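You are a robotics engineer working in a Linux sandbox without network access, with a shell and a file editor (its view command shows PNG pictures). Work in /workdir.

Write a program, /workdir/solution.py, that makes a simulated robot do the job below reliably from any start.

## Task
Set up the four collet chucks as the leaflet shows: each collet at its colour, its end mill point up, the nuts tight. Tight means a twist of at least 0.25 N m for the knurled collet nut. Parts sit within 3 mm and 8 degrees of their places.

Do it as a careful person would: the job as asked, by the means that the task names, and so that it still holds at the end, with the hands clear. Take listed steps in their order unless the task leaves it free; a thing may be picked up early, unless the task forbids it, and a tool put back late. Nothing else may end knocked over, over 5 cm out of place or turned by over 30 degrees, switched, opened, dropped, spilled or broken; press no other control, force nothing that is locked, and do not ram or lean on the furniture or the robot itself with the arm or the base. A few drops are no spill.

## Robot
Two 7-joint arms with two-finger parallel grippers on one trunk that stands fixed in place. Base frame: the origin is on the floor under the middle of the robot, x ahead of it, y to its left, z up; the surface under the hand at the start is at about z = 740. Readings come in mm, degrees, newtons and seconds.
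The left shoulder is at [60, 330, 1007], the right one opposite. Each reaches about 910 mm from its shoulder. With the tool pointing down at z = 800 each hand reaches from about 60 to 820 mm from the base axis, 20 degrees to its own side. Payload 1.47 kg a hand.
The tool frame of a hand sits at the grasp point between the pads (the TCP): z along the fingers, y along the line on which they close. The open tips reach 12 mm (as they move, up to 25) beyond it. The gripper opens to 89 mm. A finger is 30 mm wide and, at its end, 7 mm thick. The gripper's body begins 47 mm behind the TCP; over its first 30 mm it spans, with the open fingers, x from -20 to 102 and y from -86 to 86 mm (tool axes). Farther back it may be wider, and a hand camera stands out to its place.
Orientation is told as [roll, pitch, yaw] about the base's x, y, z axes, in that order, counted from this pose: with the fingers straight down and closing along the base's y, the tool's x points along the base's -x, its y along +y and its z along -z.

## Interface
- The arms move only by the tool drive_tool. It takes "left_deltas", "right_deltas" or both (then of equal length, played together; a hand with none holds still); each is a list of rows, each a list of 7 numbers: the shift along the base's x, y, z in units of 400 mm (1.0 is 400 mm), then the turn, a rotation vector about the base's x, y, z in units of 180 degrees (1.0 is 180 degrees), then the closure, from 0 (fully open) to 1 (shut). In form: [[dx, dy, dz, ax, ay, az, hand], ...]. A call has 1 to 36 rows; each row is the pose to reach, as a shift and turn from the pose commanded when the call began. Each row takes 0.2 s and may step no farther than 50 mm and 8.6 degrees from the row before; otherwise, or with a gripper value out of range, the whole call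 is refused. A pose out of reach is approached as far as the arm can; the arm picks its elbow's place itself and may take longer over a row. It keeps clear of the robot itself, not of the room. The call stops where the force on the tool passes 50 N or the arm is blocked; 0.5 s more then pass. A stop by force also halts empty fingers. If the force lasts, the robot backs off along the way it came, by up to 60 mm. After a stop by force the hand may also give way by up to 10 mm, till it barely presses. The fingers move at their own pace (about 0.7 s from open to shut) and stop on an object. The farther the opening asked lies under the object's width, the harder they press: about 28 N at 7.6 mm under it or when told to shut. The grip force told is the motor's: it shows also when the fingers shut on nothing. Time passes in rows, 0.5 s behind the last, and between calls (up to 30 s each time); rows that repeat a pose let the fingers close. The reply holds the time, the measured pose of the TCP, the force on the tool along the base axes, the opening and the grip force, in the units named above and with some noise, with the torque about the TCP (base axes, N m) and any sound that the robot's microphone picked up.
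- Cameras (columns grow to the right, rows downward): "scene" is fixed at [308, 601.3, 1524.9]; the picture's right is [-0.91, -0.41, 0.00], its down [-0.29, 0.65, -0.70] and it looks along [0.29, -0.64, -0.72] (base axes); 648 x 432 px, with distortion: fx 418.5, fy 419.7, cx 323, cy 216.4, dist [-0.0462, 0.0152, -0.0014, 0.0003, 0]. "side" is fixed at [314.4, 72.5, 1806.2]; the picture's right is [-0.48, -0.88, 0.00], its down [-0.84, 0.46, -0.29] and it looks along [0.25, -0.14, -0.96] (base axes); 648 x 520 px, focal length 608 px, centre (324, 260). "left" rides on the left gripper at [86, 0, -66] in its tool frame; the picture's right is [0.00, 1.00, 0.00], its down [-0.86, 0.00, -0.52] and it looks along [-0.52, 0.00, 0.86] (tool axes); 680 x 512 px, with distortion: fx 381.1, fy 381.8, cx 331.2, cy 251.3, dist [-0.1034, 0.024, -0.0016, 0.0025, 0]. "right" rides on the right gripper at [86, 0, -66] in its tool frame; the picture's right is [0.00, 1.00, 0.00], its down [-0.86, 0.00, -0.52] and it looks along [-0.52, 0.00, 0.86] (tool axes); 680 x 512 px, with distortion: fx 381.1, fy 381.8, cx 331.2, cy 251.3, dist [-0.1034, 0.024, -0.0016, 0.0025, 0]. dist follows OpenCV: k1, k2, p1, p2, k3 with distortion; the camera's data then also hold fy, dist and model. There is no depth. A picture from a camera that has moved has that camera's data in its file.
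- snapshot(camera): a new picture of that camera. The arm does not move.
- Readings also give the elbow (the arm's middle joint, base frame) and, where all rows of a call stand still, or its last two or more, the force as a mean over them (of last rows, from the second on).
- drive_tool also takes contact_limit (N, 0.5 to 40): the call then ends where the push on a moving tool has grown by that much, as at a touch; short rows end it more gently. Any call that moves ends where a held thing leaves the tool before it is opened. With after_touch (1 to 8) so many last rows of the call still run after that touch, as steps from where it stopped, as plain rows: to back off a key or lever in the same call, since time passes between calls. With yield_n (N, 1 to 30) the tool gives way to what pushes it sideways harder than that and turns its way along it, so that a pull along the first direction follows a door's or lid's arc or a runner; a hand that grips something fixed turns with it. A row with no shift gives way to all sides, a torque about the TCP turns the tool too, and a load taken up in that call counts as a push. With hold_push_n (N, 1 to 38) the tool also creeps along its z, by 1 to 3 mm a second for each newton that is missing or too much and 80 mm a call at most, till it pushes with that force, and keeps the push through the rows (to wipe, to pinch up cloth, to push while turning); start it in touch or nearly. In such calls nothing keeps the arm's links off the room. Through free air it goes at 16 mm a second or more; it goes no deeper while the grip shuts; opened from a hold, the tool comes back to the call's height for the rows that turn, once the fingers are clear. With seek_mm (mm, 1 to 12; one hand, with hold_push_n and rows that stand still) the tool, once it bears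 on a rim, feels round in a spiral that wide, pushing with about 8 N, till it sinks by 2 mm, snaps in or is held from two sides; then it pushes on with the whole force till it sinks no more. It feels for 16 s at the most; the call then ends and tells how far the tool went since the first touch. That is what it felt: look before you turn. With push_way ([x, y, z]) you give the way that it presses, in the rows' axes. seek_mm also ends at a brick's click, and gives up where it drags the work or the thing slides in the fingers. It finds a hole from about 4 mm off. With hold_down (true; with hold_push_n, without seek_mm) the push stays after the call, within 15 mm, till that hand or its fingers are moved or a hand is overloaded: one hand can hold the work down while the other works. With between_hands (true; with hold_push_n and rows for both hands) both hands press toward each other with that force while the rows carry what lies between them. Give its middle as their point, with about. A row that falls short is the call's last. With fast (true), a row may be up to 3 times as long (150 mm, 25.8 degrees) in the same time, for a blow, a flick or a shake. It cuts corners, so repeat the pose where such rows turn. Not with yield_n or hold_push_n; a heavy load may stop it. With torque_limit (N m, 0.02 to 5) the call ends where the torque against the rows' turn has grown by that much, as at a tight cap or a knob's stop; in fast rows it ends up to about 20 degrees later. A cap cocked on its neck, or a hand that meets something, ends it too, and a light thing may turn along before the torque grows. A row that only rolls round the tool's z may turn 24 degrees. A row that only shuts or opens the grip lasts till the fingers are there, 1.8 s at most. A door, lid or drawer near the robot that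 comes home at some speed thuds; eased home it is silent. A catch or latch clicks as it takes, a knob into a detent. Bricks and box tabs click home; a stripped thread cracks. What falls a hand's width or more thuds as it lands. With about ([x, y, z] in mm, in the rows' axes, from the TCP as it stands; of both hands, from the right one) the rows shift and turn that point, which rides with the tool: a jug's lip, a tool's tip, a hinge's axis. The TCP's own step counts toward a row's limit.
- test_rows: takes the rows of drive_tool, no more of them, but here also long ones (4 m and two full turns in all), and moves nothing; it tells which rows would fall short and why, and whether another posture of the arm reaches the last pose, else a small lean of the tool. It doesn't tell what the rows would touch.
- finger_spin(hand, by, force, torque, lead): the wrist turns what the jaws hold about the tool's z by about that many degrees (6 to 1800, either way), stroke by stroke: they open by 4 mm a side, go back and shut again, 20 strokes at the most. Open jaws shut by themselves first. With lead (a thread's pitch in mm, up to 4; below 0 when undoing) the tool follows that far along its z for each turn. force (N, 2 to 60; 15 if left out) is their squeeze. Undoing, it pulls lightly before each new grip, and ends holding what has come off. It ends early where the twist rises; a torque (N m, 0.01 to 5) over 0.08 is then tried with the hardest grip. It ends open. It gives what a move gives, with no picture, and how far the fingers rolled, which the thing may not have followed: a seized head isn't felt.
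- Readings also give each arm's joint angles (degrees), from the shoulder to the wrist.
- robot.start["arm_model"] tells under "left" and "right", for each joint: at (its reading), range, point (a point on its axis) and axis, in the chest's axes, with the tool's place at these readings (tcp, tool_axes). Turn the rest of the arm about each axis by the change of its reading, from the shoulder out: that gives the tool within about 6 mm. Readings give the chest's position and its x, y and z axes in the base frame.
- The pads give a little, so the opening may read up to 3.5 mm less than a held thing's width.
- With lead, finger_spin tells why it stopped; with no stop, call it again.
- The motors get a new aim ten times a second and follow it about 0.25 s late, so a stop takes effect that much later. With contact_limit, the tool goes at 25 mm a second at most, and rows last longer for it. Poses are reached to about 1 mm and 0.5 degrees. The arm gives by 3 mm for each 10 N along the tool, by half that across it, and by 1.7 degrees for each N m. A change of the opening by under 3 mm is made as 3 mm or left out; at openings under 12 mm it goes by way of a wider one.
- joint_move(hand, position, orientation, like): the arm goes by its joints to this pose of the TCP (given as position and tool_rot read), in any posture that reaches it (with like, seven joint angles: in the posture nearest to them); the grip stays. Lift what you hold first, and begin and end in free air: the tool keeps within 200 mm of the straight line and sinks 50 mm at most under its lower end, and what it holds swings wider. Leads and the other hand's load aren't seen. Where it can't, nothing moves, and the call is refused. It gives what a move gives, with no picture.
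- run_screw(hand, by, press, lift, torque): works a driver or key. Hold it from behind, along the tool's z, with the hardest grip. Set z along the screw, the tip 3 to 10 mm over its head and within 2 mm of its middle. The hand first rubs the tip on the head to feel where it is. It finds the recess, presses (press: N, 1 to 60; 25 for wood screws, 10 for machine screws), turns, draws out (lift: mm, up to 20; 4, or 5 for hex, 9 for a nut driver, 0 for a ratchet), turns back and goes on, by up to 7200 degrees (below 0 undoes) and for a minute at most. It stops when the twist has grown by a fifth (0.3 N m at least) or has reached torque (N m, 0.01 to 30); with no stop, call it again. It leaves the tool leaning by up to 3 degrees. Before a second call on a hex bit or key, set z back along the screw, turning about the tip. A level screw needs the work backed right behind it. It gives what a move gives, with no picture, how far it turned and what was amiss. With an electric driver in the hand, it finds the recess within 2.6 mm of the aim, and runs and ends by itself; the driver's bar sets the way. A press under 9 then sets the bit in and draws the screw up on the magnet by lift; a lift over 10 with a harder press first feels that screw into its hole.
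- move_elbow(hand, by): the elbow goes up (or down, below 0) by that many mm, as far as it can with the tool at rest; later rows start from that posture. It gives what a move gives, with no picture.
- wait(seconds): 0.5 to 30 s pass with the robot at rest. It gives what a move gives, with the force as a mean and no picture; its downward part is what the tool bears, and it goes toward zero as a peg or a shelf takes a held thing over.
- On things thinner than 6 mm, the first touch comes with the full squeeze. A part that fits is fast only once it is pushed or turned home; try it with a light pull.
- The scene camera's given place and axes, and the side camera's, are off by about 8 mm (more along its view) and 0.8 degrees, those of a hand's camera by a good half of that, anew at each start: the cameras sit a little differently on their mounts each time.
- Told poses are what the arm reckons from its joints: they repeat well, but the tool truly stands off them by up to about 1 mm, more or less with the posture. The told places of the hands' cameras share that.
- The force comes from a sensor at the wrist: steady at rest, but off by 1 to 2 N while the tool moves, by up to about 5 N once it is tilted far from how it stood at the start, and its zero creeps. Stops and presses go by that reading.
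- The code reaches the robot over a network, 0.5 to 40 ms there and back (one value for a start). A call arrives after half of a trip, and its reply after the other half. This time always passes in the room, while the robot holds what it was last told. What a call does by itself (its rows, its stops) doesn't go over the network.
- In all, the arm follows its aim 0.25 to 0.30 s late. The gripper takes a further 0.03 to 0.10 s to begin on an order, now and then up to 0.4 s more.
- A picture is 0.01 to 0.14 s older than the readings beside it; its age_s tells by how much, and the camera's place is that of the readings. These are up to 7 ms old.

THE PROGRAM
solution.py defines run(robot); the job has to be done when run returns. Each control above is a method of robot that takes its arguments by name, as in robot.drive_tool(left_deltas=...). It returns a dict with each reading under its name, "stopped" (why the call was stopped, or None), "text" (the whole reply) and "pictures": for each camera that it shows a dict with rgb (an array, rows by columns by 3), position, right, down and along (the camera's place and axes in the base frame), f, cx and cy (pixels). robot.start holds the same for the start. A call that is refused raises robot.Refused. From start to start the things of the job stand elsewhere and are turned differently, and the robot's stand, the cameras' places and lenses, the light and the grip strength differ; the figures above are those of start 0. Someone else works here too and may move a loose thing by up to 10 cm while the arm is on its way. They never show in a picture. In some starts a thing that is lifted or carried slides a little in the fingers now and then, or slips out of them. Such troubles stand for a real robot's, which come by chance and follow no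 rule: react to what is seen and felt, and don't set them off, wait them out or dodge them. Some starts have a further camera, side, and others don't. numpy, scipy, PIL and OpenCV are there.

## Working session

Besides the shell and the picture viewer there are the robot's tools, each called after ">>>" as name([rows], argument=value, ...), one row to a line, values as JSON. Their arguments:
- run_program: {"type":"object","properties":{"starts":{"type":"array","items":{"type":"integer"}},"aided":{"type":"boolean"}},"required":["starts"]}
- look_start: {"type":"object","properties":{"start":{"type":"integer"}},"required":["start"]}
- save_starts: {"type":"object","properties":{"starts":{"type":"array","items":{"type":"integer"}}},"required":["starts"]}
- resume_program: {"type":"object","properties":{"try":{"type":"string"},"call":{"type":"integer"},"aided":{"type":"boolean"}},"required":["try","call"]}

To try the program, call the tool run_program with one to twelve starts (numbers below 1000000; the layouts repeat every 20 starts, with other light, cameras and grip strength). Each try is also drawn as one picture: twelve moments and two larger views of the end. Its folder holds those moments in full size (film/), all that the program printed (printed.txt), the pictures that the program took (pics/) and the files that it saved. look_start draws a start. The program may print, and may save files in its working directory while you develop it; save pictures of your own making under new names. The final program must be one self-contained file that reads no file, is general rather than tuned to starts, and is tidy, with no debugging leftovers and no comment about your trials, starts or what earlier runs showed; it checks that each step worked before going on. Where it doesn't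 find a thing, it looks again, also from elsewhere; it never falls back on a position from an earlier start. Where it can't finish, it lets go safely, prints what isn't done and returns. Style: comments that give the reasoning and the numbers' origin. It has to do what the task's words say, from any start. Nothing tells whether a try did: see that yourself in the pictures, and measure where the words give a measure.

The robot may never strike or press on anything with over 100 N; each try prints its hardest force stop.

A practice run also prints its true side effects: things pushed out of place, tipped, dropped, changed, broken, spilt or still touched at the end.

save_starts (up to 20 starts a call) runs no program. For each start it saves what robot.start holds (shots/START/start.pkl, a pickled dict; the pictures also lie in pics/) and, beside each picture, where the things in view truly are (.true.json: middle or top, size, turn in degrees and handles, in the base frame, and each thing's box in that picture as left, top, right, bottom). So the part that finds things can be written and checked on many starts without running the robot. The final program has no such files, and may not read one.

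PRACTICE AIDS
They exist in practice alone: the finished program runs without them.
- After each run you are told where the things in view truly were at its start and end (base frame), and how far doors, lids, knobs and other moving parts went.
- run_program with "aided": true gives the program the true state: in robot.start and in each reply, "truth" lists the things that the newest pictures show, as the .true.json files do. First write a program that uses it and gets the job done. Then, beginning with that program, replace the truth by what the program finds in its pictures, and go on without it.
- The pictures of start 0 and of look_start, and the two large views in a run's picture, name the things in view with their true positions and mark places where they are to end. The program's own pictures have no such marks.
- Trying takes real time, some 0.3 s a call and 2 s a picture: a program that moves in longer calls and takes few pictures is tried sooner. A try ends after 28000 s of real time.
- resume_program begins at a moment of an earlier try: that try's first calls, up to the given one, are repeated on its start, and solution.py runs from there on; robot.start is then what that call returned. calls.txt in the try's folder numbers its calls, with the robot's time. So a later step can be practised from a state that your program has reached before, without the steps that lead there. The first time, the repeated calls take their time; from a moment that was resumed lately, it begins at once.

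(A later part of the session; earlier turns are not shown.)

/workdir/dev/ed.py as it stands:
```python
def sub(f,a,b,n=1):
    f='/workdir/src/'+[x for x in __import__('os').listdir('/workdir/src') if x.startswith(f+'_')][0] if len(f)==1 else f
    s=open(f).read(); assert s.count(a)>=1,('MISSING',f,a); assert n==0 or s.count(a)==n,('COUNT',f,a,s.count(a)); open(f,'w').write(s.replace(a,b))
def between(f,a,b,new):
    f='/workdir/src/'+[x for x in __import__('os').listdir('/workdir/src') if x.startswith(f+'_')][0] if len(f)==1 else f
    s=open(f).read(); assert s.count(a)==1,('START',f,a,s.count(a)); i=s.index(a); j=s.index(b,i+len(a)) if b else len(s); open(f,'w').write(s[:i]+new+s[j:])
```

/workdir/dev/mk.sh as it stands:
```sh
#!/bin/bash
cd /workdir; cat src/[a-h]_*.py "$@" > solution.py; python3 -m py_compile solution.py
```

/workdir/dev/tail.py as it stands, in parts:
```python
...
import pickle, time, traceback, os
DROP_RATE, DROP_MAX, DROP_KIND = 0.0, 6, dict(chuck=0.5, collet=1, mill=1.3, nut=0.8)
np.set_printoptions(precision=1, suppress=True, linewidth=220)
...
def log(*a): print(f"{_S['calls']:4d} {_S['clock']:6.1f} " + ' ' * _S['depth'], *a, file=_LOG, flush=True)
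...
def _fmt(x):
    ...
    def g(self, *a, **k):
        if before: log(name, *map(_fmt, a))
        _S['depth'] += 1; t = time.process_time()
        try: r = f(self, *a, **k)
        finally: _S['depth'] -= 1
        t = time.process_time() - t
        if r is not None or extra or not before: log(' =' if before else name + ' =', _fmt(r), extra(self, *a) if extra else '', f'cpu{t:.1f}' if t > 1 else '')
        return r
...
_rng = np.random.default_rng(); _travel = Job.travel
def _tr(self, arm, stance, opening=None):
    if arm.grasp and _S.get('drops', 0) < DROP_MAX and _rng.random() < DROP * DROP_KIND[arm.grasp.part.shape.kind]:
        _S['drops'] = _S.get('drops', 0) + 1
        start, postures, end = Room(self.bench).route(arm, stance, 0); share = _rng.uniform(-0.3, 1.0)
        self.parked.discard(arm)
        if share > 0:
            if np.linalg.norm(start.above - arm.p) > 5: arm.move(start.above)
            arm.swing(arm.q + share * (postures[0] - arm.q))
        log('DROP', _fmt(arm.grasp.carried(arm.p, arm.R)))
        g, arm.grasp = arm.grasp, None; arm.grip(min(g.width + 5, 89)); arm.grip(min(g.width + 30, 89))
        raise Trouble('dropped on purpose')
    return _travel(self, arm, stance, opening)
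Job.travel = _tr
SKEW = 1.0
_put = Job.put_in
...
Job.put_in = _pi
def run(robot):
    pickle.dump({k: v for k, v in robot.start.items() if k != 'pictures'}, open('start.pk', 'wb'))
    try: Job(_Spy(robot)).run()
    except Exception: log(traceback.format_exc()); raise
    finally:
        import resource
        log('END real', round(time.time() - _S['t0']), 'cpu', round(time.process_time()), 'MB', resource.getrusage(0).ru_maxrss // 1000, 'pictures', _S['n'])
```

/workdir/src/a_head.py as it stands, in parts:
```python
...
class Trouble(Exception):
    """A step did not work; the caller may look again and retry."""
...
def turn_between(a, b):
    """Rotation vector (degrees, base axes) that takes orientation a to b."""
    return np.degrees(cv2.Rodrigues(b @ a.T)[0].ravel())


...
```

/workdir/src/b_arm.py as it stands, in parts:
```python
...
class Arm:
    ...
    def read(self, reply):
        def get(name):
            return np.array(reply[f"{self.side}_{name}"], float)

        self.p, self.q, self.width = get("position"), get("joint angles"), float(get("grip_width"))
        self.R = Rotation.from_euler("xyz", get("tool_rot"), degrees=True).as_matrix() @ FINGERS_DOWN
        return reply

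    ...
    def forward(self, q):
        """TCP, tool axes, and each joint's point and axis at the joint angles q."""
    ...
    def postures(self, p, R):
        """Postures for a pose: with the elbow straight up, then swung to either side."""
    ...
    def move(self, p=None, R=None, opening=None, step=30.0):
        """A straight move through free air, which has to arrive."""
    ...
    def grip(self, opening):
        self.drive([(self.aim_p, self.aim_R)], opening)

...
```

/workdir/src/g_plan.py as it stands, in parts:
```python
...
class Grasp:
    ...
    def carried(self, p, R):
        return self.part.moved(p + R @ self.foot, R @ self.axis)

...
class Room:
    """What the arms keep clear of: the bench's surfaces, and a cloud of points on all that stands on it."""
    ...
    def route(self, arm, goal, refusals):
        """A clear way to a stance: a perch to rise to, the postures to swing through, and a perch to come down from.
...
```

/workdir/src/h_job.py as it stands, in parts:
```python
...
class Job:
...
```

View /workdir/dev/v.png

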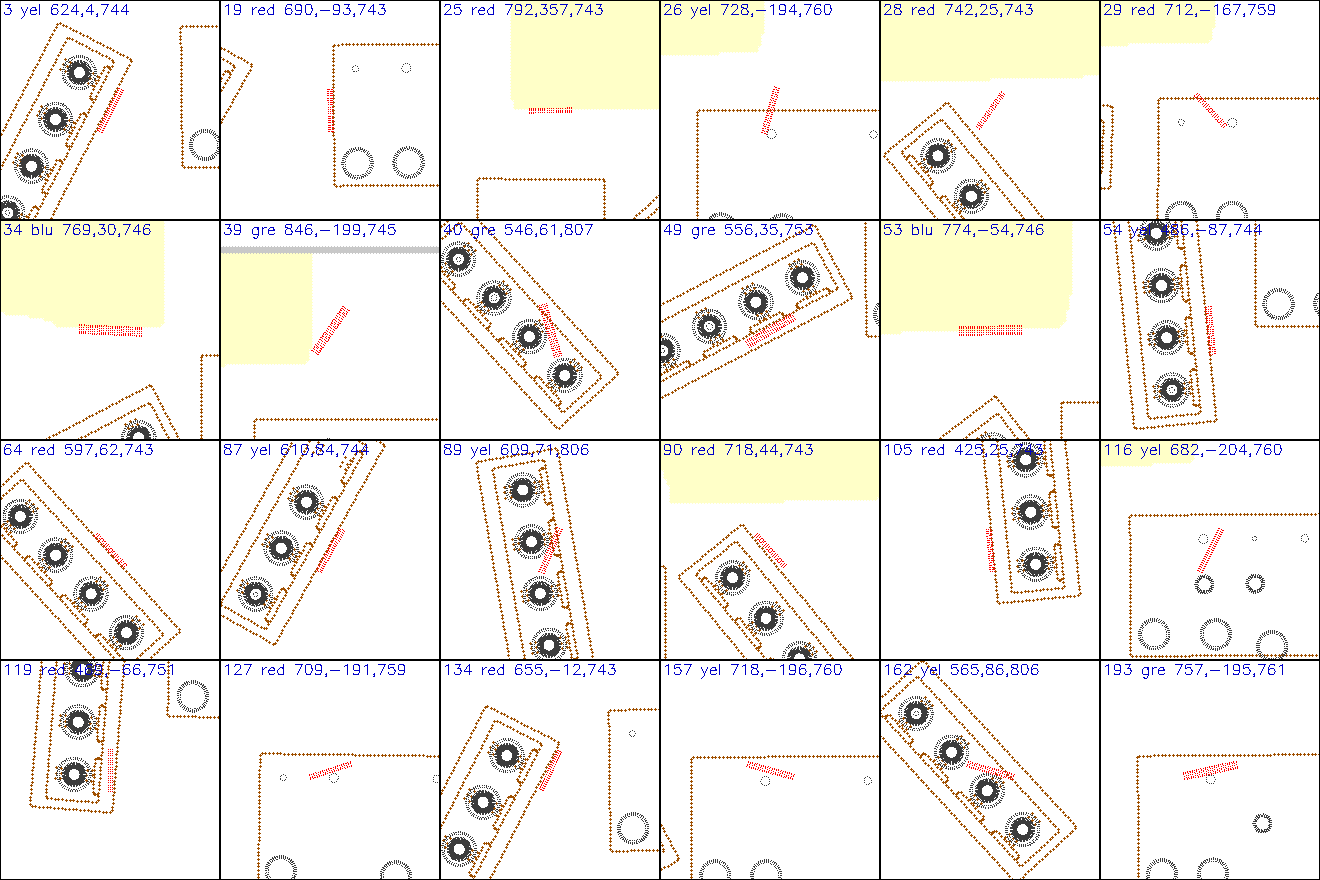

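```bash
cd /workdir && cat > dev/x2.py <<'E'
exec(open('dev/ed.py').read())
sub('dev/tail.py','DROP_RATE, DROP_MAX, DROP_KIND = 0.0, 6, dict(chuck=0.5, collet=1, mill=1.3, nut=0.8)','DROP_RATE, DROP_MAX, DROP_KIND = 1.0, 12, dict(chuck=0.12, collet=0.33, mill=0.5, nut=0.28)')
sub('dev/tail.py','SKEW = 1.0','SKEW = 0.0')
between('dev/tail.py',"        start, postures, end = Room(self.bench).route(arm, stance, 0); share","        raise Trouble('dropped on purpose')",'''        start, postures, end = Room(self.bench).route(arm, stance, 0); share = _rng.uniform(-0.1, 1.0)
        self.parked.discard(arm); g = arm.grasp; wide = min(g.width + 12, 89)
        if np.linalg.norm(start.above - arm.p) > 5: arm.move(start.above)
        poses, last = [], (arm.aim_p, arm.aim_R)
        for q in np.linspace(arm.q, postures[0], 300):
            p, R = arm.forward(q)[:2]
            if np.linalg.norm(p - last[0]) > 40 or np.linalg.norm(turn_between(last[1], R)) > 7: last = (p, R); poses.append(last)
        k = min(max(int(share * len(poses)), 0), 30); poses = poses[:k + 4]
        if poses:
            rows = [[*((p - arm.aim_p) / 400), *(turn_between(arm.aim_R, R) / 180), 1.0 if i < k else 1 - wide / 89] for i, (p, R) in enumerate(poses)]
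            arm.read(self.robot.drive_tool(**{arm.side + '_deltas': rows})); arm.aim_p, arm.aim_R = poses[-1]
        log('DROP', _fmt(g.carried(*(poses[min(k, len(poses) - 1)] if poses else last))))
        arm.grasp = None; arm.grip(min(g.width + 30, 89))
''')
sub('dev/tail.py','def run(robot):','''_adv, _wo, _cnt = Job.advance, Job.work_on, Counter()
def _advance(self, kind, socket):
    try: return _adv(self, kind, socket)
    except Trouble as t:
        if 'on purpose' not in str(t): _cnt[kind, socket] += 1
        raise
def _work_on(self, kind, socket):
    if _cnt[kind, socket] < 6: _wo(self, kind, socket)
Job.advance, Job.work_on = _advance, _work_on
def run(robot):''')
E
python3 dev/x2.py; dev/mk.sh dev/tail.py; export OMP_NUM_THREADS=1 OPENBLAS_NUM_THREADS=1; python3 dev/pt.py runs/016* runs/021*
```

```text
16 surveys, cpu 5.9
mill 14 <4: 13 <25: 13 marks [0.57 0.61 0.76]
collet 7 <4: 7 <25: 7 marks [0.72 0.72 0.73]
nut 18 <4: 18 <25: 18 marks [0.8  0.8  0.82]
chuck 0 <4: 0 <25: 0 marks [0. 0. 0.]
021_start132 85 red mill [365. -68. 769.] 0 401.9 [722. 114. 802.] 91 0.6
```

>>> run_program(starts=[141,145,146,148,149,150,153,157], aided=true)

```text
start 141: the program ran to its end; ended at 2811 s after 1692 calls; force stops 0; side effects: none; picture: runs/022_start141/film.png
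truly, at the start (base frame, mm): setting block middle [577.0, 85.0, 774.0], turned -62.0 degrees; collet chuck middle [580.0, 410.0, 808.0], turned 90.0 degrees; red collet middle [644.0, -190.0, 763.0], turned 90.0 degrees; six millimetre end mill middle [704.0, -257.0, 774.0], turned 90.0 degrees; collet chuck middle [511.0, 335.0, 792.0], turned -80.0 degrees; yellow collet middle [629.0, -408.0, 757.0], turned -39.0 degrees; eight millimetre end mill middle [703.0, -121.0, 777.0], turned 90.0 degrees; collet chuck middle [660.0, 410.0, 808.0], turned -180.0 degrees; green collet middle [643.0, -122.0, 763.0], turned 90.0 degrees; ten millimetre end mill middle [705.0, -325.0, 782.0], turned 90.0 degrees; collet chuck middle [660.0, 330.0, 808.0], turned 90.0 degrees; blue collet middle [644.0, -258.0, 763.0], turned 90.0 degrees; twelve millimetre end mill middle [704.0, -189.0, 787.0], turned 90.0 degrees; knurled collet nut middle [577.0, -122.0, 767.0], turned 90.0 degrees; knurled collet nut middle [578.0, -190.0, 767.0], turned 90.0 degrees; knurled collet nut middle [503.0, -231.0, 751.0], turned 149.0 degrees
truly, at the end (base frame, mm): setting block middle [577.0, 85.0, 774.0], turned -62.0 degrees; collet chuck middle [561.0, 117.0, 806.0], turned 117.0 degrees; red collet middle [528.0, 179.0, 850.0], turned 177.0 degrees; six millimetre end mill middle [779.0, 30.0, 743.0], turned 172.0 degrees; collet chuck middle [626.0, -7.0, 806.0], turned 119.0 degrees; yellow collet middle [561.0, 117.0, 850.0], turned -10.0 degrees; eight millimetre end mill middle [561.0, 117.0, 864.0], turned 140.0 degrees; collet chuck middle [528.0, 178.0, 806.0], turned -64.0 degrees; green collet middle [593.0, 54.0, 850.0], turned 163.0 degrees; ten millimetre end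 mill middle [767.0, -14.0, 745.0], turned -178.0 degrees; collet chuck middle [593.0, 54.0, 806.0], turned 116.0 degrees; blue collet middle [626.0, -8.0, 850.0], turned -165.0 degrees; twelve millimetre end mill middle [626.0, -7.0, 874.0], turned 117.0 degrees; knurled collet nut middle [561.0, 117.0, 861.0], turned -172.0 degrees; knurled collet nut middle [643.0, -67.0, 757.0], turned 139.0 degrees; knurled collet nut middle [678.0, -174.0, 767.0], turned 155.0 degrees
collet for the blue socket: dropped on purpose; looking again
mill for the red socket: dropped on purpose; looking again
mill for the red socket: no red mill is in view; looking again
mill for the red socket: no red mill is in view; looking again
mill for the red socket: no hand gets at the red mill; looking again
mill for the green socket: dropped on purpose; looking again
mill for the green socket: dropped on purpose; looking again
mill for the green socket: dropped on purpose; looking again
mill for the green socket: dropped on purpose; looking again
mill for the red socket: no red mill is in view; looking again
mill for the red socket: no hand gets at the red mill; looking again
mill for the red socket: no red mill is in view; looking again
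mill for the red socket: no hand gets at the red mill; looking again
mill for the green socket: no hand gets at the green mill; looking again
mill for the green socket: no hand gets at the green mill; looking again
mill for the green socket: no hand gets at the green mill; looking again
mill for the green socket: no hand gets at the green mill; looking again
nut for the blue socket: dropped on purpose; looking again
nut for the blue socket: dropped on purpose; looking again
mill for the green socket: no hand gets at the green mill; looking again
mill for the green socket: no hand gets at the green mill; looking again
mill for the green socket: dropped on purpose; looking again
mill for the green socket: no hand gets at the green mill; looking again
The red chuck is NOT DONE, from its mill on.
The yellow chuck is set up.
The green chuck is NOT DONE, from its mill on.
The blue chuck is set up.

start 145: the program ran to its end; ended at 2778 s after 1646 calls; force stops 0; side effects: none; picture: runs/022_start145/film.png
truly, at the start (base frame, mm): setting block middle [567.0, -39.0, 774.0], turned -16.0 degrees; collet chuck middle [579.0, 243.0, 808.0], turned 88.0 degrees; red collet middle [637.0, -346.0, 763.0], turned 90.0 degrees; six millimetre end mill middle [697.0, -414.0, 774.0], turned 90.0 degrees; collet chuck middle [479.0, 141.0, 792.0], turned 127.0 degrees; yellow collet middle [688.0, -575.0, 757.0], turned -34.0 degrees; eight millimetre end mill middle [697.0, -278.0, 777.0], turned 90.0 degrees; collet chuck middle [659.0, 239.0, 808.0], turned 178.0 degrees; green collet middle [637.0, -278.0, 763.0], turned 90.0 degrees; ten millimetre end mill middle [697.0, -482.0, 782.0], turned 90.0 degrees; collet chuck middle [656.0,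 160.0, 808.0], turned 88.0 degrees; blue collet middle [637.0, -414.0, 763.0], turned 90.0 degrees; twelve millimetre end mill middle [697.0, -346.0, 787.0], turned 90.0 degrees; knurled collet nut middle [571.0, -278.0, 767.0], turned 90.0 degrees; knurled collet nut middle [571.0, -346.0, 767.0], turned 90.0 degrees; knurled collet nut middle [494.0, -408.0, 751.0], turned 48.0 degrees
truly, at the end (base frame, mm): setting block middle [567.0, -39.0, 774.0], turned -16.0 degrees; collet chuck middle [533.0, -30.0, 806.0], turned 165.0 degrees; red collet middle [466.0, -11.0, 850.0], turned -167.0 degrees; six millimetre end mill middle [466.0, -11.0, 861.0], turned -174.0 degrees; collet chuck middle [667.0, -69.0, 806.0], turned 165.0 degrees; yellow collet middle [533.0, -29.0, 850.0], turned -135.0 degrees; eight millimetre end mill middle [533.0, -29.0, 864.0], turned -79.0 degrees; collet chuck middle [600.0, -49.0, 806.0], turned 165.0 degrees; green collet middle [600.0, -49.0, 850.0], turned 124.0 degrees; ten millimetre end mill middle [600.0, -49.0, 869.0], turned 97.0 degrees; collet chuck middle [466.0, -10.0, 806.0], turned 163.0 degrees; blue collet middle [668.0, -69.0, 850.0], turned 45.0 degrees; twelve millimetre end mill middle [668.0, -68.0, 874.0], turned 113.0 degrees; knurled collet nut middle [466.0, -10.0, 861.0], turned -168.0 degrees; knurled collet nut middle [533.0, -30.0, 861.0], turned 42.0 degrees; knurled collet nut middle [667.0, -69.0, 861.0], turned 14.0 degrees
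collet for the yellow socket: the yellow collet isn't where it was; looking again
collet for the yellow socket: dropped on purpose; looking again
collet for the yellow socket: dropped on purpose; looking again
collet for the yellow socket: dropped on purpose; looking again
collet for the blue socket: dropped on purpose; looking again
mill for the red socket: dropped on purpose; looking again
mill for the yellow socket: dropped on purpose; looking again
mill for the yellow socket: dropped on purpose; looking again
mill for the yellow socket: dropped on purpose; looking again
mill for the yellow socket: dropped on purpose; looking again
mill for the green socket: dropped on purpose; looking again
mill for the green socket: the right hand found 0.0 mm in place of 10.0; looking again
mill for the green socket: no green mill is in view; looking again
mill for the green socket: no green mill is in view; looking again
mill for the yellow socket: the right hand found 9.5 mm in place of 8.0; looking again
mill for the green socket: dropped on purpose; looking again
nut for the green socket: dropped on purpose; looking again
The red chuck is set up.
The yellow chuck is set up.
The green chuck is set up.
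The blue chuck is set up.

start 146: the program ran to its end; ended at 2982 s after 1790 calls; force stops 0; side effects: chuck mill on the floor; picture: runs/022_start146/film.png
truly, at the start (base frame, mm): setting block middle [645.0, 132.0, 774.0], turned -29.0 degrees; collet chuck middle [630.0, 410.0, 808.0], turned 90.0 degrees; red collet middle [687.0, -196.0, 763.0], turned 90.0 degrees; six millimetre end mill middle [747.0, -264.0, 774.0], turned 90.0 degrees; collet chuck middle [555.0, 347.0, 792.0], turned 113.0 degrees; yellow collet middle [646.0, -415.0, 757.0], turned 122.0 degrees; eight millimetre end mill middle [747.0, -128.0, 777.0], turned 90.0 degrees; collet chuck middle [710.0, 410.0, 808.0], turned -180.0 degrees; green collet middle [687.0, -128.0, 763.0], turned 90.0 degrees; ten millimetre end mill middle [747.0, -332.0, 782.0], turned 90.0 degrees; collet chuck middle [710.0, 330.0, 808.0], turned 90.0 degrees; blue collet middle [687.0, -264.0, 763.0], turned 90.0 degrees; twelve millimetre end mill middle [747.0, -196.0, 787.0], turned 90.0 degrees; knurled collet nut middle [621.0, -128.0, 767.0], turned 90.0 degrees; knurled collet nut middle [621.0, -196.0, 767.0], turned 90.0 degrees; knurled collet nut middle [546.0, -262.0, 751.0], turned 96.0 degrees
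truly, at the end (base frame, mm): 
chuck for the blue socket: the part slipped out of the left hand; looking again
collet for the yellow socket: dropped on purpose; looking again
collet for the green socket: dropped on purpose; looking again
mill for the red socket: dropped on purpose; looking again
mill for the red socket: no red mill is in view; looking again
mill for the red socket: no hand gets at the red mill; looking again
mill for the red socket: no red mill is in view; looking again
mill for the yellow socket: dropped on purpose; looking again
mill for the yellow socket: dropped on purpose; looking again
mill for the yellow socket: dropped on purpose; looking again
mill for the green socket: dropped on purpose; looking again
mill for the blue socket: dropped on purpose; looking again
mill for the blue socket: no hand gets at the blue mill; looking again
mill for the blue socket: no hand gets at the blue mill; looking again
mill for the red socket: no red mill is in view; looking again
mill for the red socket: no red mill is in view; looking again
mill for the red socket: no red mill is in view; looking again
mill for the red socket: no hand gets at the red mill; looking again
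nut for the green socket: dropped on purpose; looking again
nut for the green socket: dropped on purpose; looking again
The red chuck is NOT DONE, from its mill on.
The yellow chuck is set up.
The green chuck is set up.
The blue chuck is set up.

start 148: the program ran to its end; ended at 1545 s after 841 calls; force stops 0; side effects: none; picture: runs/022_start148/film.png
truly, at the start (base frame, mm): setting block middle [558.0, 158.0, 774.0], turned 18.0 degrees; collet chuck middle [573.0, 428.0, 808.0], turned 92.0 degrees; red collet middle [633.0, -187.0, 763.0], turned 91.0 degrees; six millimetre end mill middle [695.0, -254.0, 774.0], turned 91.0 degrees; collet chuck middle [488.0, 355.0, 792.0], turned 79.0 degrees; yellow collet middle [637.0, -323.0, 763.0], turned 91.0 degrees; eight millimetre end mill middle [692.0, -118.0, 777.0], turned 91.0 degrees; collet chuck middle [653.0, 431.0, 808.0], turned -178.0 degrees; green collet middle [632.0, -119.0, 763.0], turned 91.0 degrees; ten millimetre end mill middle [697.0, -322.0, 782.0], turned 91.0 degrees; collet chuck middle [655.0, 351.0, 808.0], turned 92.0 degrees; blue collet middle [635.0, -255.0, 763.0], turned 91.0 degrees; twelve millimetre end mill middle [693.0, -186.0, 787.0], turned 91.0 degrees; knurled collet nut middle [575.0, -120.0, 767.0], turned -151.0 degrees; knurled collet nut middle [547.0, -225.0, 767.0], turned -150.0 degrees; knurled collet nut middle [569.0, -290.0, 767.0], turned 2.0 degrees
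truly, at the end (base frame, mm): setting block middle [558.0, 158.0, 774.0], turned 18.0 degrees; collet chuck middle [592.0, 169.0, 806.0], turned -161.0 degrees; red collet middle [459.0, 126.0, 850.0], turned -160.0 degrees; six millimetre end mill middle [459.0, 126.0, 861.0], turned 138.0 degrees; collet chuck middle [658.0, 191.0, 806.0], turned 18.0 degrees; yellow collet middle [525.0, 147.0, 850.0], turned 166.0 degrees; eight millimetre end mill middle [525.0, 147.0, 864.0], turned 75.0 degrees; collet chuck middle [525.0, 147.0, 806.0], turned -161.0 degrees; green collet middle [592.0, 168.0, 850.0], turned 54.0 degrees; ten millimetre end mill middle [592.0, 168.0, 869.0], turned -176.0 degrees; collet chuck middle [458.0, 126.0, 806.0], turned -161.0 degrees; blue collet middle [658.0, 191.0, 850.0], turned -162.0 degrees; twelve millimetre end mill middle [658.0, 191.0, 874.0], turned 29.0 degrees; knurled collet nut middle [458.0, 126.0, 861.0], turned -149.0 degrees; knurled collet nut middle [658.0, 191.0, 861.0], turned -93.0 degrees; knurled collet nut middle [525.0, 147.0, 861.0], turned 33.0 degrees
collet for the green socket: dropped on purpose; looking again
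collet for the green socket: dropped on purpose; looking again
mill for the yellow socket: dropped on purpose; looking again
mill for the blue socket: dropped on purpose; looking again
nut for the yellow socket: dropped on purpose; looking again
The red chuck is set up.
The yellow chuck is set up.
The green chuck is set up.
The blue chuck is set up.

start 149: the program ran to its end; ended at 2304 s after 1307 calls; force stops 0; side effects: collet nut was dropped, not set down; chuck was dropped, not set down; collet nut was dropped, not set down; picture: runs/022_start149/film.png
truly, at the start (base frame, mm): setting block middle [604.0, 92.0, 774.0], turned -154.0 degrees; collet chuck middle [578.0, 402.0, 808.0], turned 87.0 degrees; red collet middle [637.0, -196.0, 763.0], turned 90.0 degrees; six millimetre end mill middle [697.0, -264.0, 774.0], turned 90.0 degrees; collet chuck middle [485.0, 351.0, 792.0], turned 139.0 degrees; yellow collet middle [721.0, -431.0, 757.0], turned -61.0 degrees; eight millimetre end mill middle [697.0, -128.0, 777.0], turned 90.0 degrees; collet chuck middle [658.0, 398.0, 808.0], turned 177.0 degrees; green collet middle [637.0, -128.0, 763.0], turned 90.0 degrees; ten millimetre end mill middle [697.0, -332.0, 782.0], turned 90.0 degrees; collet chuck middle [654.0, 318.0, 808.0], turned 87.0 degrees; blue collet middle [637.0, -264.0, 763.0], turned 90.0 degrees; twelve millimetre end mill middle [697.0, -196.0, 787.0], turned 90.0 degrees; knurled collet nut middle [571.0, -128.0, 767.0], turned 90.0 degrees; knurled collet nut middle [571.0, -196.0, 767.0], turned 90.0 degrees; knurled collet nut middle [571.0, -264.0, 767.0], turned 90.0 degrees
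truly, at the end (base frame, mm): setting block middle [604.0, 92.0, 774.0], turned -154.0 degrees; collet chuck middle [510.0, 46.0, 806.0], turned -153.0 degrees; red collet middle [698.0, 138.0, 850.0], turned 73.0 degrees; six millimetre end mill middle [698.0, 138.0, 861.0], turned -169.0 degrees; collet chuck middle [572.0, 77.0, 806.0], turned -153.0 degrees; yellow collet middle [636.0, 107.0, 850.0], turned 57.0 degrees; eight millimetre end mill middle [636.0, 107.0, 864.0], turned -22.0 degrees; collet chuck middle [635.0, 107.0, 806.0], turned -153.0 degrees; green collet middle [572.0, 77.0, 850.0], turned 135.0 degrees; ten millimetre end mill middle [572.0, 77.0, 869.0], turned -124.0 degrees; collet chuck middle [698.0, 138.0, 806.0], turned -154.0 degrees; blue collet middle [510.0, 46.0, 850.0], turned -106.0 degrees; twelve millimetre end mill middle [510.0, 46.0, 874.0], turned 100.0 degrees; knurled collet nut middle [698.0, 138.0, 861.0], turned 84.0 degrees; knurled collet nut middle [510.0, 46.0, 861.0], turned 23.0 degrees; knurled collet nut middle [572.0, 77.0, 861.0], turned 125.0 degrees
chuck for the green socket: dropped on purpose; looking again
chuck for the green socket: dropped on purpose; looking again
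collet for the blue socket: dropped on purpose; looking again
mill for the yellow socket: dropped on purpose; looking again
mill for the green socket: dropped on purpose; looking again
nut for the yellow socket: dropped on purpose; looking again
nut for the yellow socket: dropped on purpose; looking again
nut for the green socket: dropped on purpose; looking again
nut for the green socket: dropped on purpose; looking again
nut for the green socket: dropped on purpose; looking again
The red chuck is set up.
The yellow chuck is set up.
The green chuck is set up.
The blue chuck is set up.

start 150: the program ran to its end; ended at 2345 s after 1368 calls; force stops 0; side effects: none; picture: runs/022_start150/film.png
truly, at the start (base frame, mm): setting block middle [561.0, 6.0, 774.0], turned 15.0 degrees; collet chuck middle [507.0, 341.0, 808.0], turned 90.0 degrees; red collet middle [587.0, -296.0, 763.0], turned 90.0 degrees; six millimetre end mill middle [647.0, -364.0, 774.0], turned 90.0 degrees; collet chuck middle [507.0, 261.0, 808.0], turned -180.0 degrees; yellow collet middle [665.0, -505.0, 757.0], turned -164.0 degrees; eight millimetre end mill middle [647.0, -228.0, 777.0], turned 90.0 degrees; collet chuck middle [587.0, 341.0, 808.0], turned -180.0 degrees; green collet middle [587.0, -228.0, 763.0], turned 90.0 degrees; ten millimetre end mill middle [647.0, -432.0, 782.0], turned 90.0 degrees; collet chuck middle [654.0, 155.0, 792.0], turned 96.0 degrees; blue collet middle [587.0, -364.0, 763.0], turned 90.0 degrees; twelve millimetre end mill middle [647.0, -296.0, 787.0], turned 90.0 degrees; knurled collet nut middle [521.0, -228.0, 767.0], turned 90.0 degrees; knurled collet nut middle [521.0, -296.0, 767.0], turned 90.0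 degrees; knurled collet nut middle [437.0, -399.0, 751.0], turned 3.0 degrees
truly, at the end (base frame, mm): setting block middle [561.0, 6.0, 774.0], turned 15.0 degrees; collet chuck middle [595.0, 15.0, 806.0], turned -164.0 degrees; red collet middle [460.0, -21.0, 850.0], turned -106.0 degrees; six millimetre end mill middle [460.0, -21.0, 861.0], turned 85.0 degrees; collet chuck middle [460.0, -21.0, 806.0], turned -165.0 degrees; yellow collet middle [527.0, -3.0, 850.0], turned -44.0 degrees; eight millimetre end mill middle [527.0, -3.0, 864.0], turned 104.0 degrees; collet chuck middle [527.0, -3.0, 806.0], turned -164.0 degrees; green collet middle [596.0, 15.0, 850.0], turned 77.0 degrees; ten millimetre end mill middle [596.0, 15.0, 869.0], turned 134.0 degrees; collet chuck middle [663.0, 33.0, 806.0], turned -167.0 degrees; blue collet middle [663.0, 33.0, 850.0], turned 92.0 degrees; twelve millimetre end mill middle [663.0, 33.0, 874.0], turned 126.0 degrees; knurled collet nut middle [460.0, -21.0, 861.0], turned 56.0 degrees; knurled collet nut middle [527.0, -3.0, 861.0], turned 63.0 degrees; knurled collet nut middle [663.0, 33.0, 861.0], turned -97.0 degrees
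collet for the red socket: dropped on purpose; looking again
collet for the red socket: the right hand met something on its way in; looking again
collet for the blue socket: dropped on purpose; looking again
collet for the blue socket: dropped on purpose; looking again
collet for the blue socket: dropped on purpose; looking again
collet for the blue socket: dropped on purpose; looking again
mill for the red socket: dropped on purpose; looking again
mill for the red socket: the right hand found 0.0 mm in place of 6.0; looking again
mill for the red socket: dropped on purpose; looking again
mill for the red socket: dropped on purpose; looking again
mill for the blue socket: dropped on purpose; looking again
nut for the green socket: dropped on purpose; looking again
nut for the green socket: dropped on purpose; looking again
The red chuck is set up.
The yellow chuck is set up.
The green chuck is set up.
The blue chuck is set up.

start 153: the program ran to its end; ended at 1496 s after 872 calls; force stops 0; side effects: none; picture: runs/022_start153/film.png
truly, at the start (base frame, mm): setting block middle [511.0, -25.0, 774.0], turned 6.0 degrees; collet chuck middle [529.0, 381.0, 808.0], turned 87.0 degrees; red collet middle [587.0, -246.0, 763.0], turned 90.0 degrees; six millimetre end mill middle [647.0, -314.0, 774.0], turned 90.0 degrees; collet chuck middle [443.0, 331.0, 792.0], turned -179.0 degrees; yellow collet middle [641.0, -444.0, 757.0], turned -69.0 degrees; eight millimetre end mill middle [647.0, -178.0, 777.0], turned 90.0 degrees; collet chuck middle [609.0, 377.0, 808.0], turned 177.0 degrees; green collet middle [583.0, -133.0, 757.0], turned -112.0 degrees; ten millimetre end mill middle [647.0, -382.0, 782.0], turned 90.0 degrees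; collet chuck middle [605.0, 298.0, 808.0], turned 87.0 degrees; blue collet middle [587.0, -314.0, 763.0], turned 90.0 degrees; twelve millimetre end mill middle [647.0, -246.0, 787.0], turned 90.0 degrees; knurled collet nut middle [521.0, -178.0, 767.0], turned 90.0 degrees; knurled collet nut middle [521.0, -246.0, 767.0], turned 90.0 degrees; knurled collet nut middle [492.0, -333.0, 767.0], turned 34.0 degrees
truly, at the end (base frame, mm): setting block middle [511.0, -25.0, 774.0], turned 6.0 degrees; collet chuck middle [546.0, -22.0, 806.0], turned -175.0 degrees; red collet middle [439.0, -56.0, 819.0], turned 117.0 degrees; six millimetre end mill middle [647.0, -314.0, 774.0], turned 90.0 degrees; collet chuck middle [615.0, -16.0, 806.0], turned -173.0 degrees; yellow collet middle [476.0, -29.0, 850.0], turned -62.0 degrees; eight millimetre end mill middle [476.0, -29.0, 864.0], turned 92.0 degrees; collet chuck middle [406.0, -35.0, 806.0], turned -176.0 degrees; green collet middle [546.0, -23.0, 850.0], turned -79.0 degrees; ten millimetre end mill middle [546.0, -23.0, 869.0], turned 123.0 degrees; collet chuck middle [476.0, -29.0, 806.0], turned -174.0 degrees; blue collet middle [615.0, -16.0, 850.0], turned -143.0 degrees; twelve millimetre end mill middle [615.0, -15.0, 874.0], turned 112.0 degrees; knurled collet nut middle [476.0, -29.0, 861.0], turned 80.0 degrees; knurled collet nut middle [546.0, -22.0, 861.0], turned 47.0 degrees; knurled collet nut middle [615.0, -16.0, 861.0], turned 5.0 degrees
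collet for the red socket: dropped on purpose; looking again
collet for the red socket: dropped on purpose; looking again
collet for the red socket: no hand gets at the red collet; looking again
collet for the red socket: no hand gets at the red collet; looking again
collet for the yellow socket: dropped on purpose; looking again
collet for the red socket: no hand gets at the red collet; looking again
collet for the red socket: no hand gets at the red collet; looking again
collet for the red socket: no hand gets at the red collet; looking again
collet for the red socket: no hand gets at the red collet; looking again
The red chuck is NOT DONE, from its collet on.
The yellow chuck is set up.
The green chuck is set up.
The blue chuck is set up.

start 157: the program ran to its end; ended at 2182 s after 1053 calls; force stops 0; side effects: none; picture: runs/022_start157/film.png
truly, at the start (base frame, mm): setting block middle [514.0, 4.0, 774.0], turned 48.0 degrees; collet chuck middle [516.0, 298.0, 808.0], turned 94.0 degrees; red collet middle [587.0, -296.0, 763.0], turned 90.0 degrees; six millimetre end mill middle [647.0, -364.0, 774.0], turned 90.0 degrees; collet chuck middle [521.0, 218.0, 808.0], turned -176.0 degrees; yellow collet middle [587.0, -432.0, 763.0], turned 90.0 degrees; eight millimetre end mill middle [647.0, -228.0, 777.0], turned 90.0 degrees; collet chuck middle [595.0, 303.0, 808.0], turned -176.0 degrees; green collet middle [587.0, -228.0, 763.0], turned 90.0 degrees; ten millimetre end mill middle [647.0, -432.0, 782.0], turned 90.0 degrees; collet chuck middle [601.0, 223.0, 808.0], turned 94.0 degrees; blue collet middle [587.0, -364.0, 763.0], turned 90.0 degrees; twelve millimetre end mill middle [647.0, -296.0, 787.0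], turned 90.0 degrees; knurled collet nut middle [521.0, -228.0, 767.0], turned 90.0 degrees; knurled collet nut middle [521.0, -296.0, 767.0], turned 90.0 degrees; knurled collet nut middle [456.0, -378.0, 751.0], turned 170.0 degrees
truly, at the end (base frame, mm): setting block middle [514.0, 4.0, 774.0], turned 48.0 degrees; collet chuck middle [538.0, 30.0, 806.0], turned 48.0 degrees; red collet middle [444.0, -74.0, 850.0], turned 109.0 degrees; six millimetre end mill middle [444.0, -74.0, 861.0], turned 148.0 degrees; collet chuck middle [491.0, -22.0, 806.0], turned -132.0 degrees; yellow collet middle [491.0, -22.0, 850.0], turned 155.0 degrees; eight millimetre end mill middle [492.0, -22.0, 864.0], turned 121.0 degrees; collet chuck middle [444.0, -74.0, 806.0], turned -132.0 degrees; green collet middle [538.0, 30.0, 850.0], turned -162.0 degrees; ten millimetre end mill middle [538.0, 30.0, 869.0], turned 152.0 degrees; collet chuck middle [585.0, 82.0, 806.0], turned -132.0 degrees; blue collet middle [585.0, 82.0, 850.0], turned -16.0 degrees; twelve millimetre end mill middle [585.0, 82.0, 874.0], turned 131.0 degrees; knurled collet nut middle [444.0, -74.0, 861.0], turned 76.0 degrees; knurled collet nut middle [491.0, -22.0, 861.0], turned 72.0 degrees; knurled collet nut middle [538.0, 30.0, 861.0], turned 152.0 degrees
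chuck for the blue socket: dropped on purpose; looking again
chuck for the blue socket: dropped on purpose; looking again
chuck for the blue socket: the part slipped out of the right hand; looking again
collet for the red socket: dropped on purpose; looking again
collet for the yellow socket: dropped on purpose; looking again
collet for the blue socket: dropped on purpose; looking again
collet for the blue socket: dropped on purpose; looking again
collet for the blue socket: dropped on purpose; looking again
The red chuck is set up.
The yellow chuck is set up.
The green chuck is set up.
The blue chuck is set up.
```

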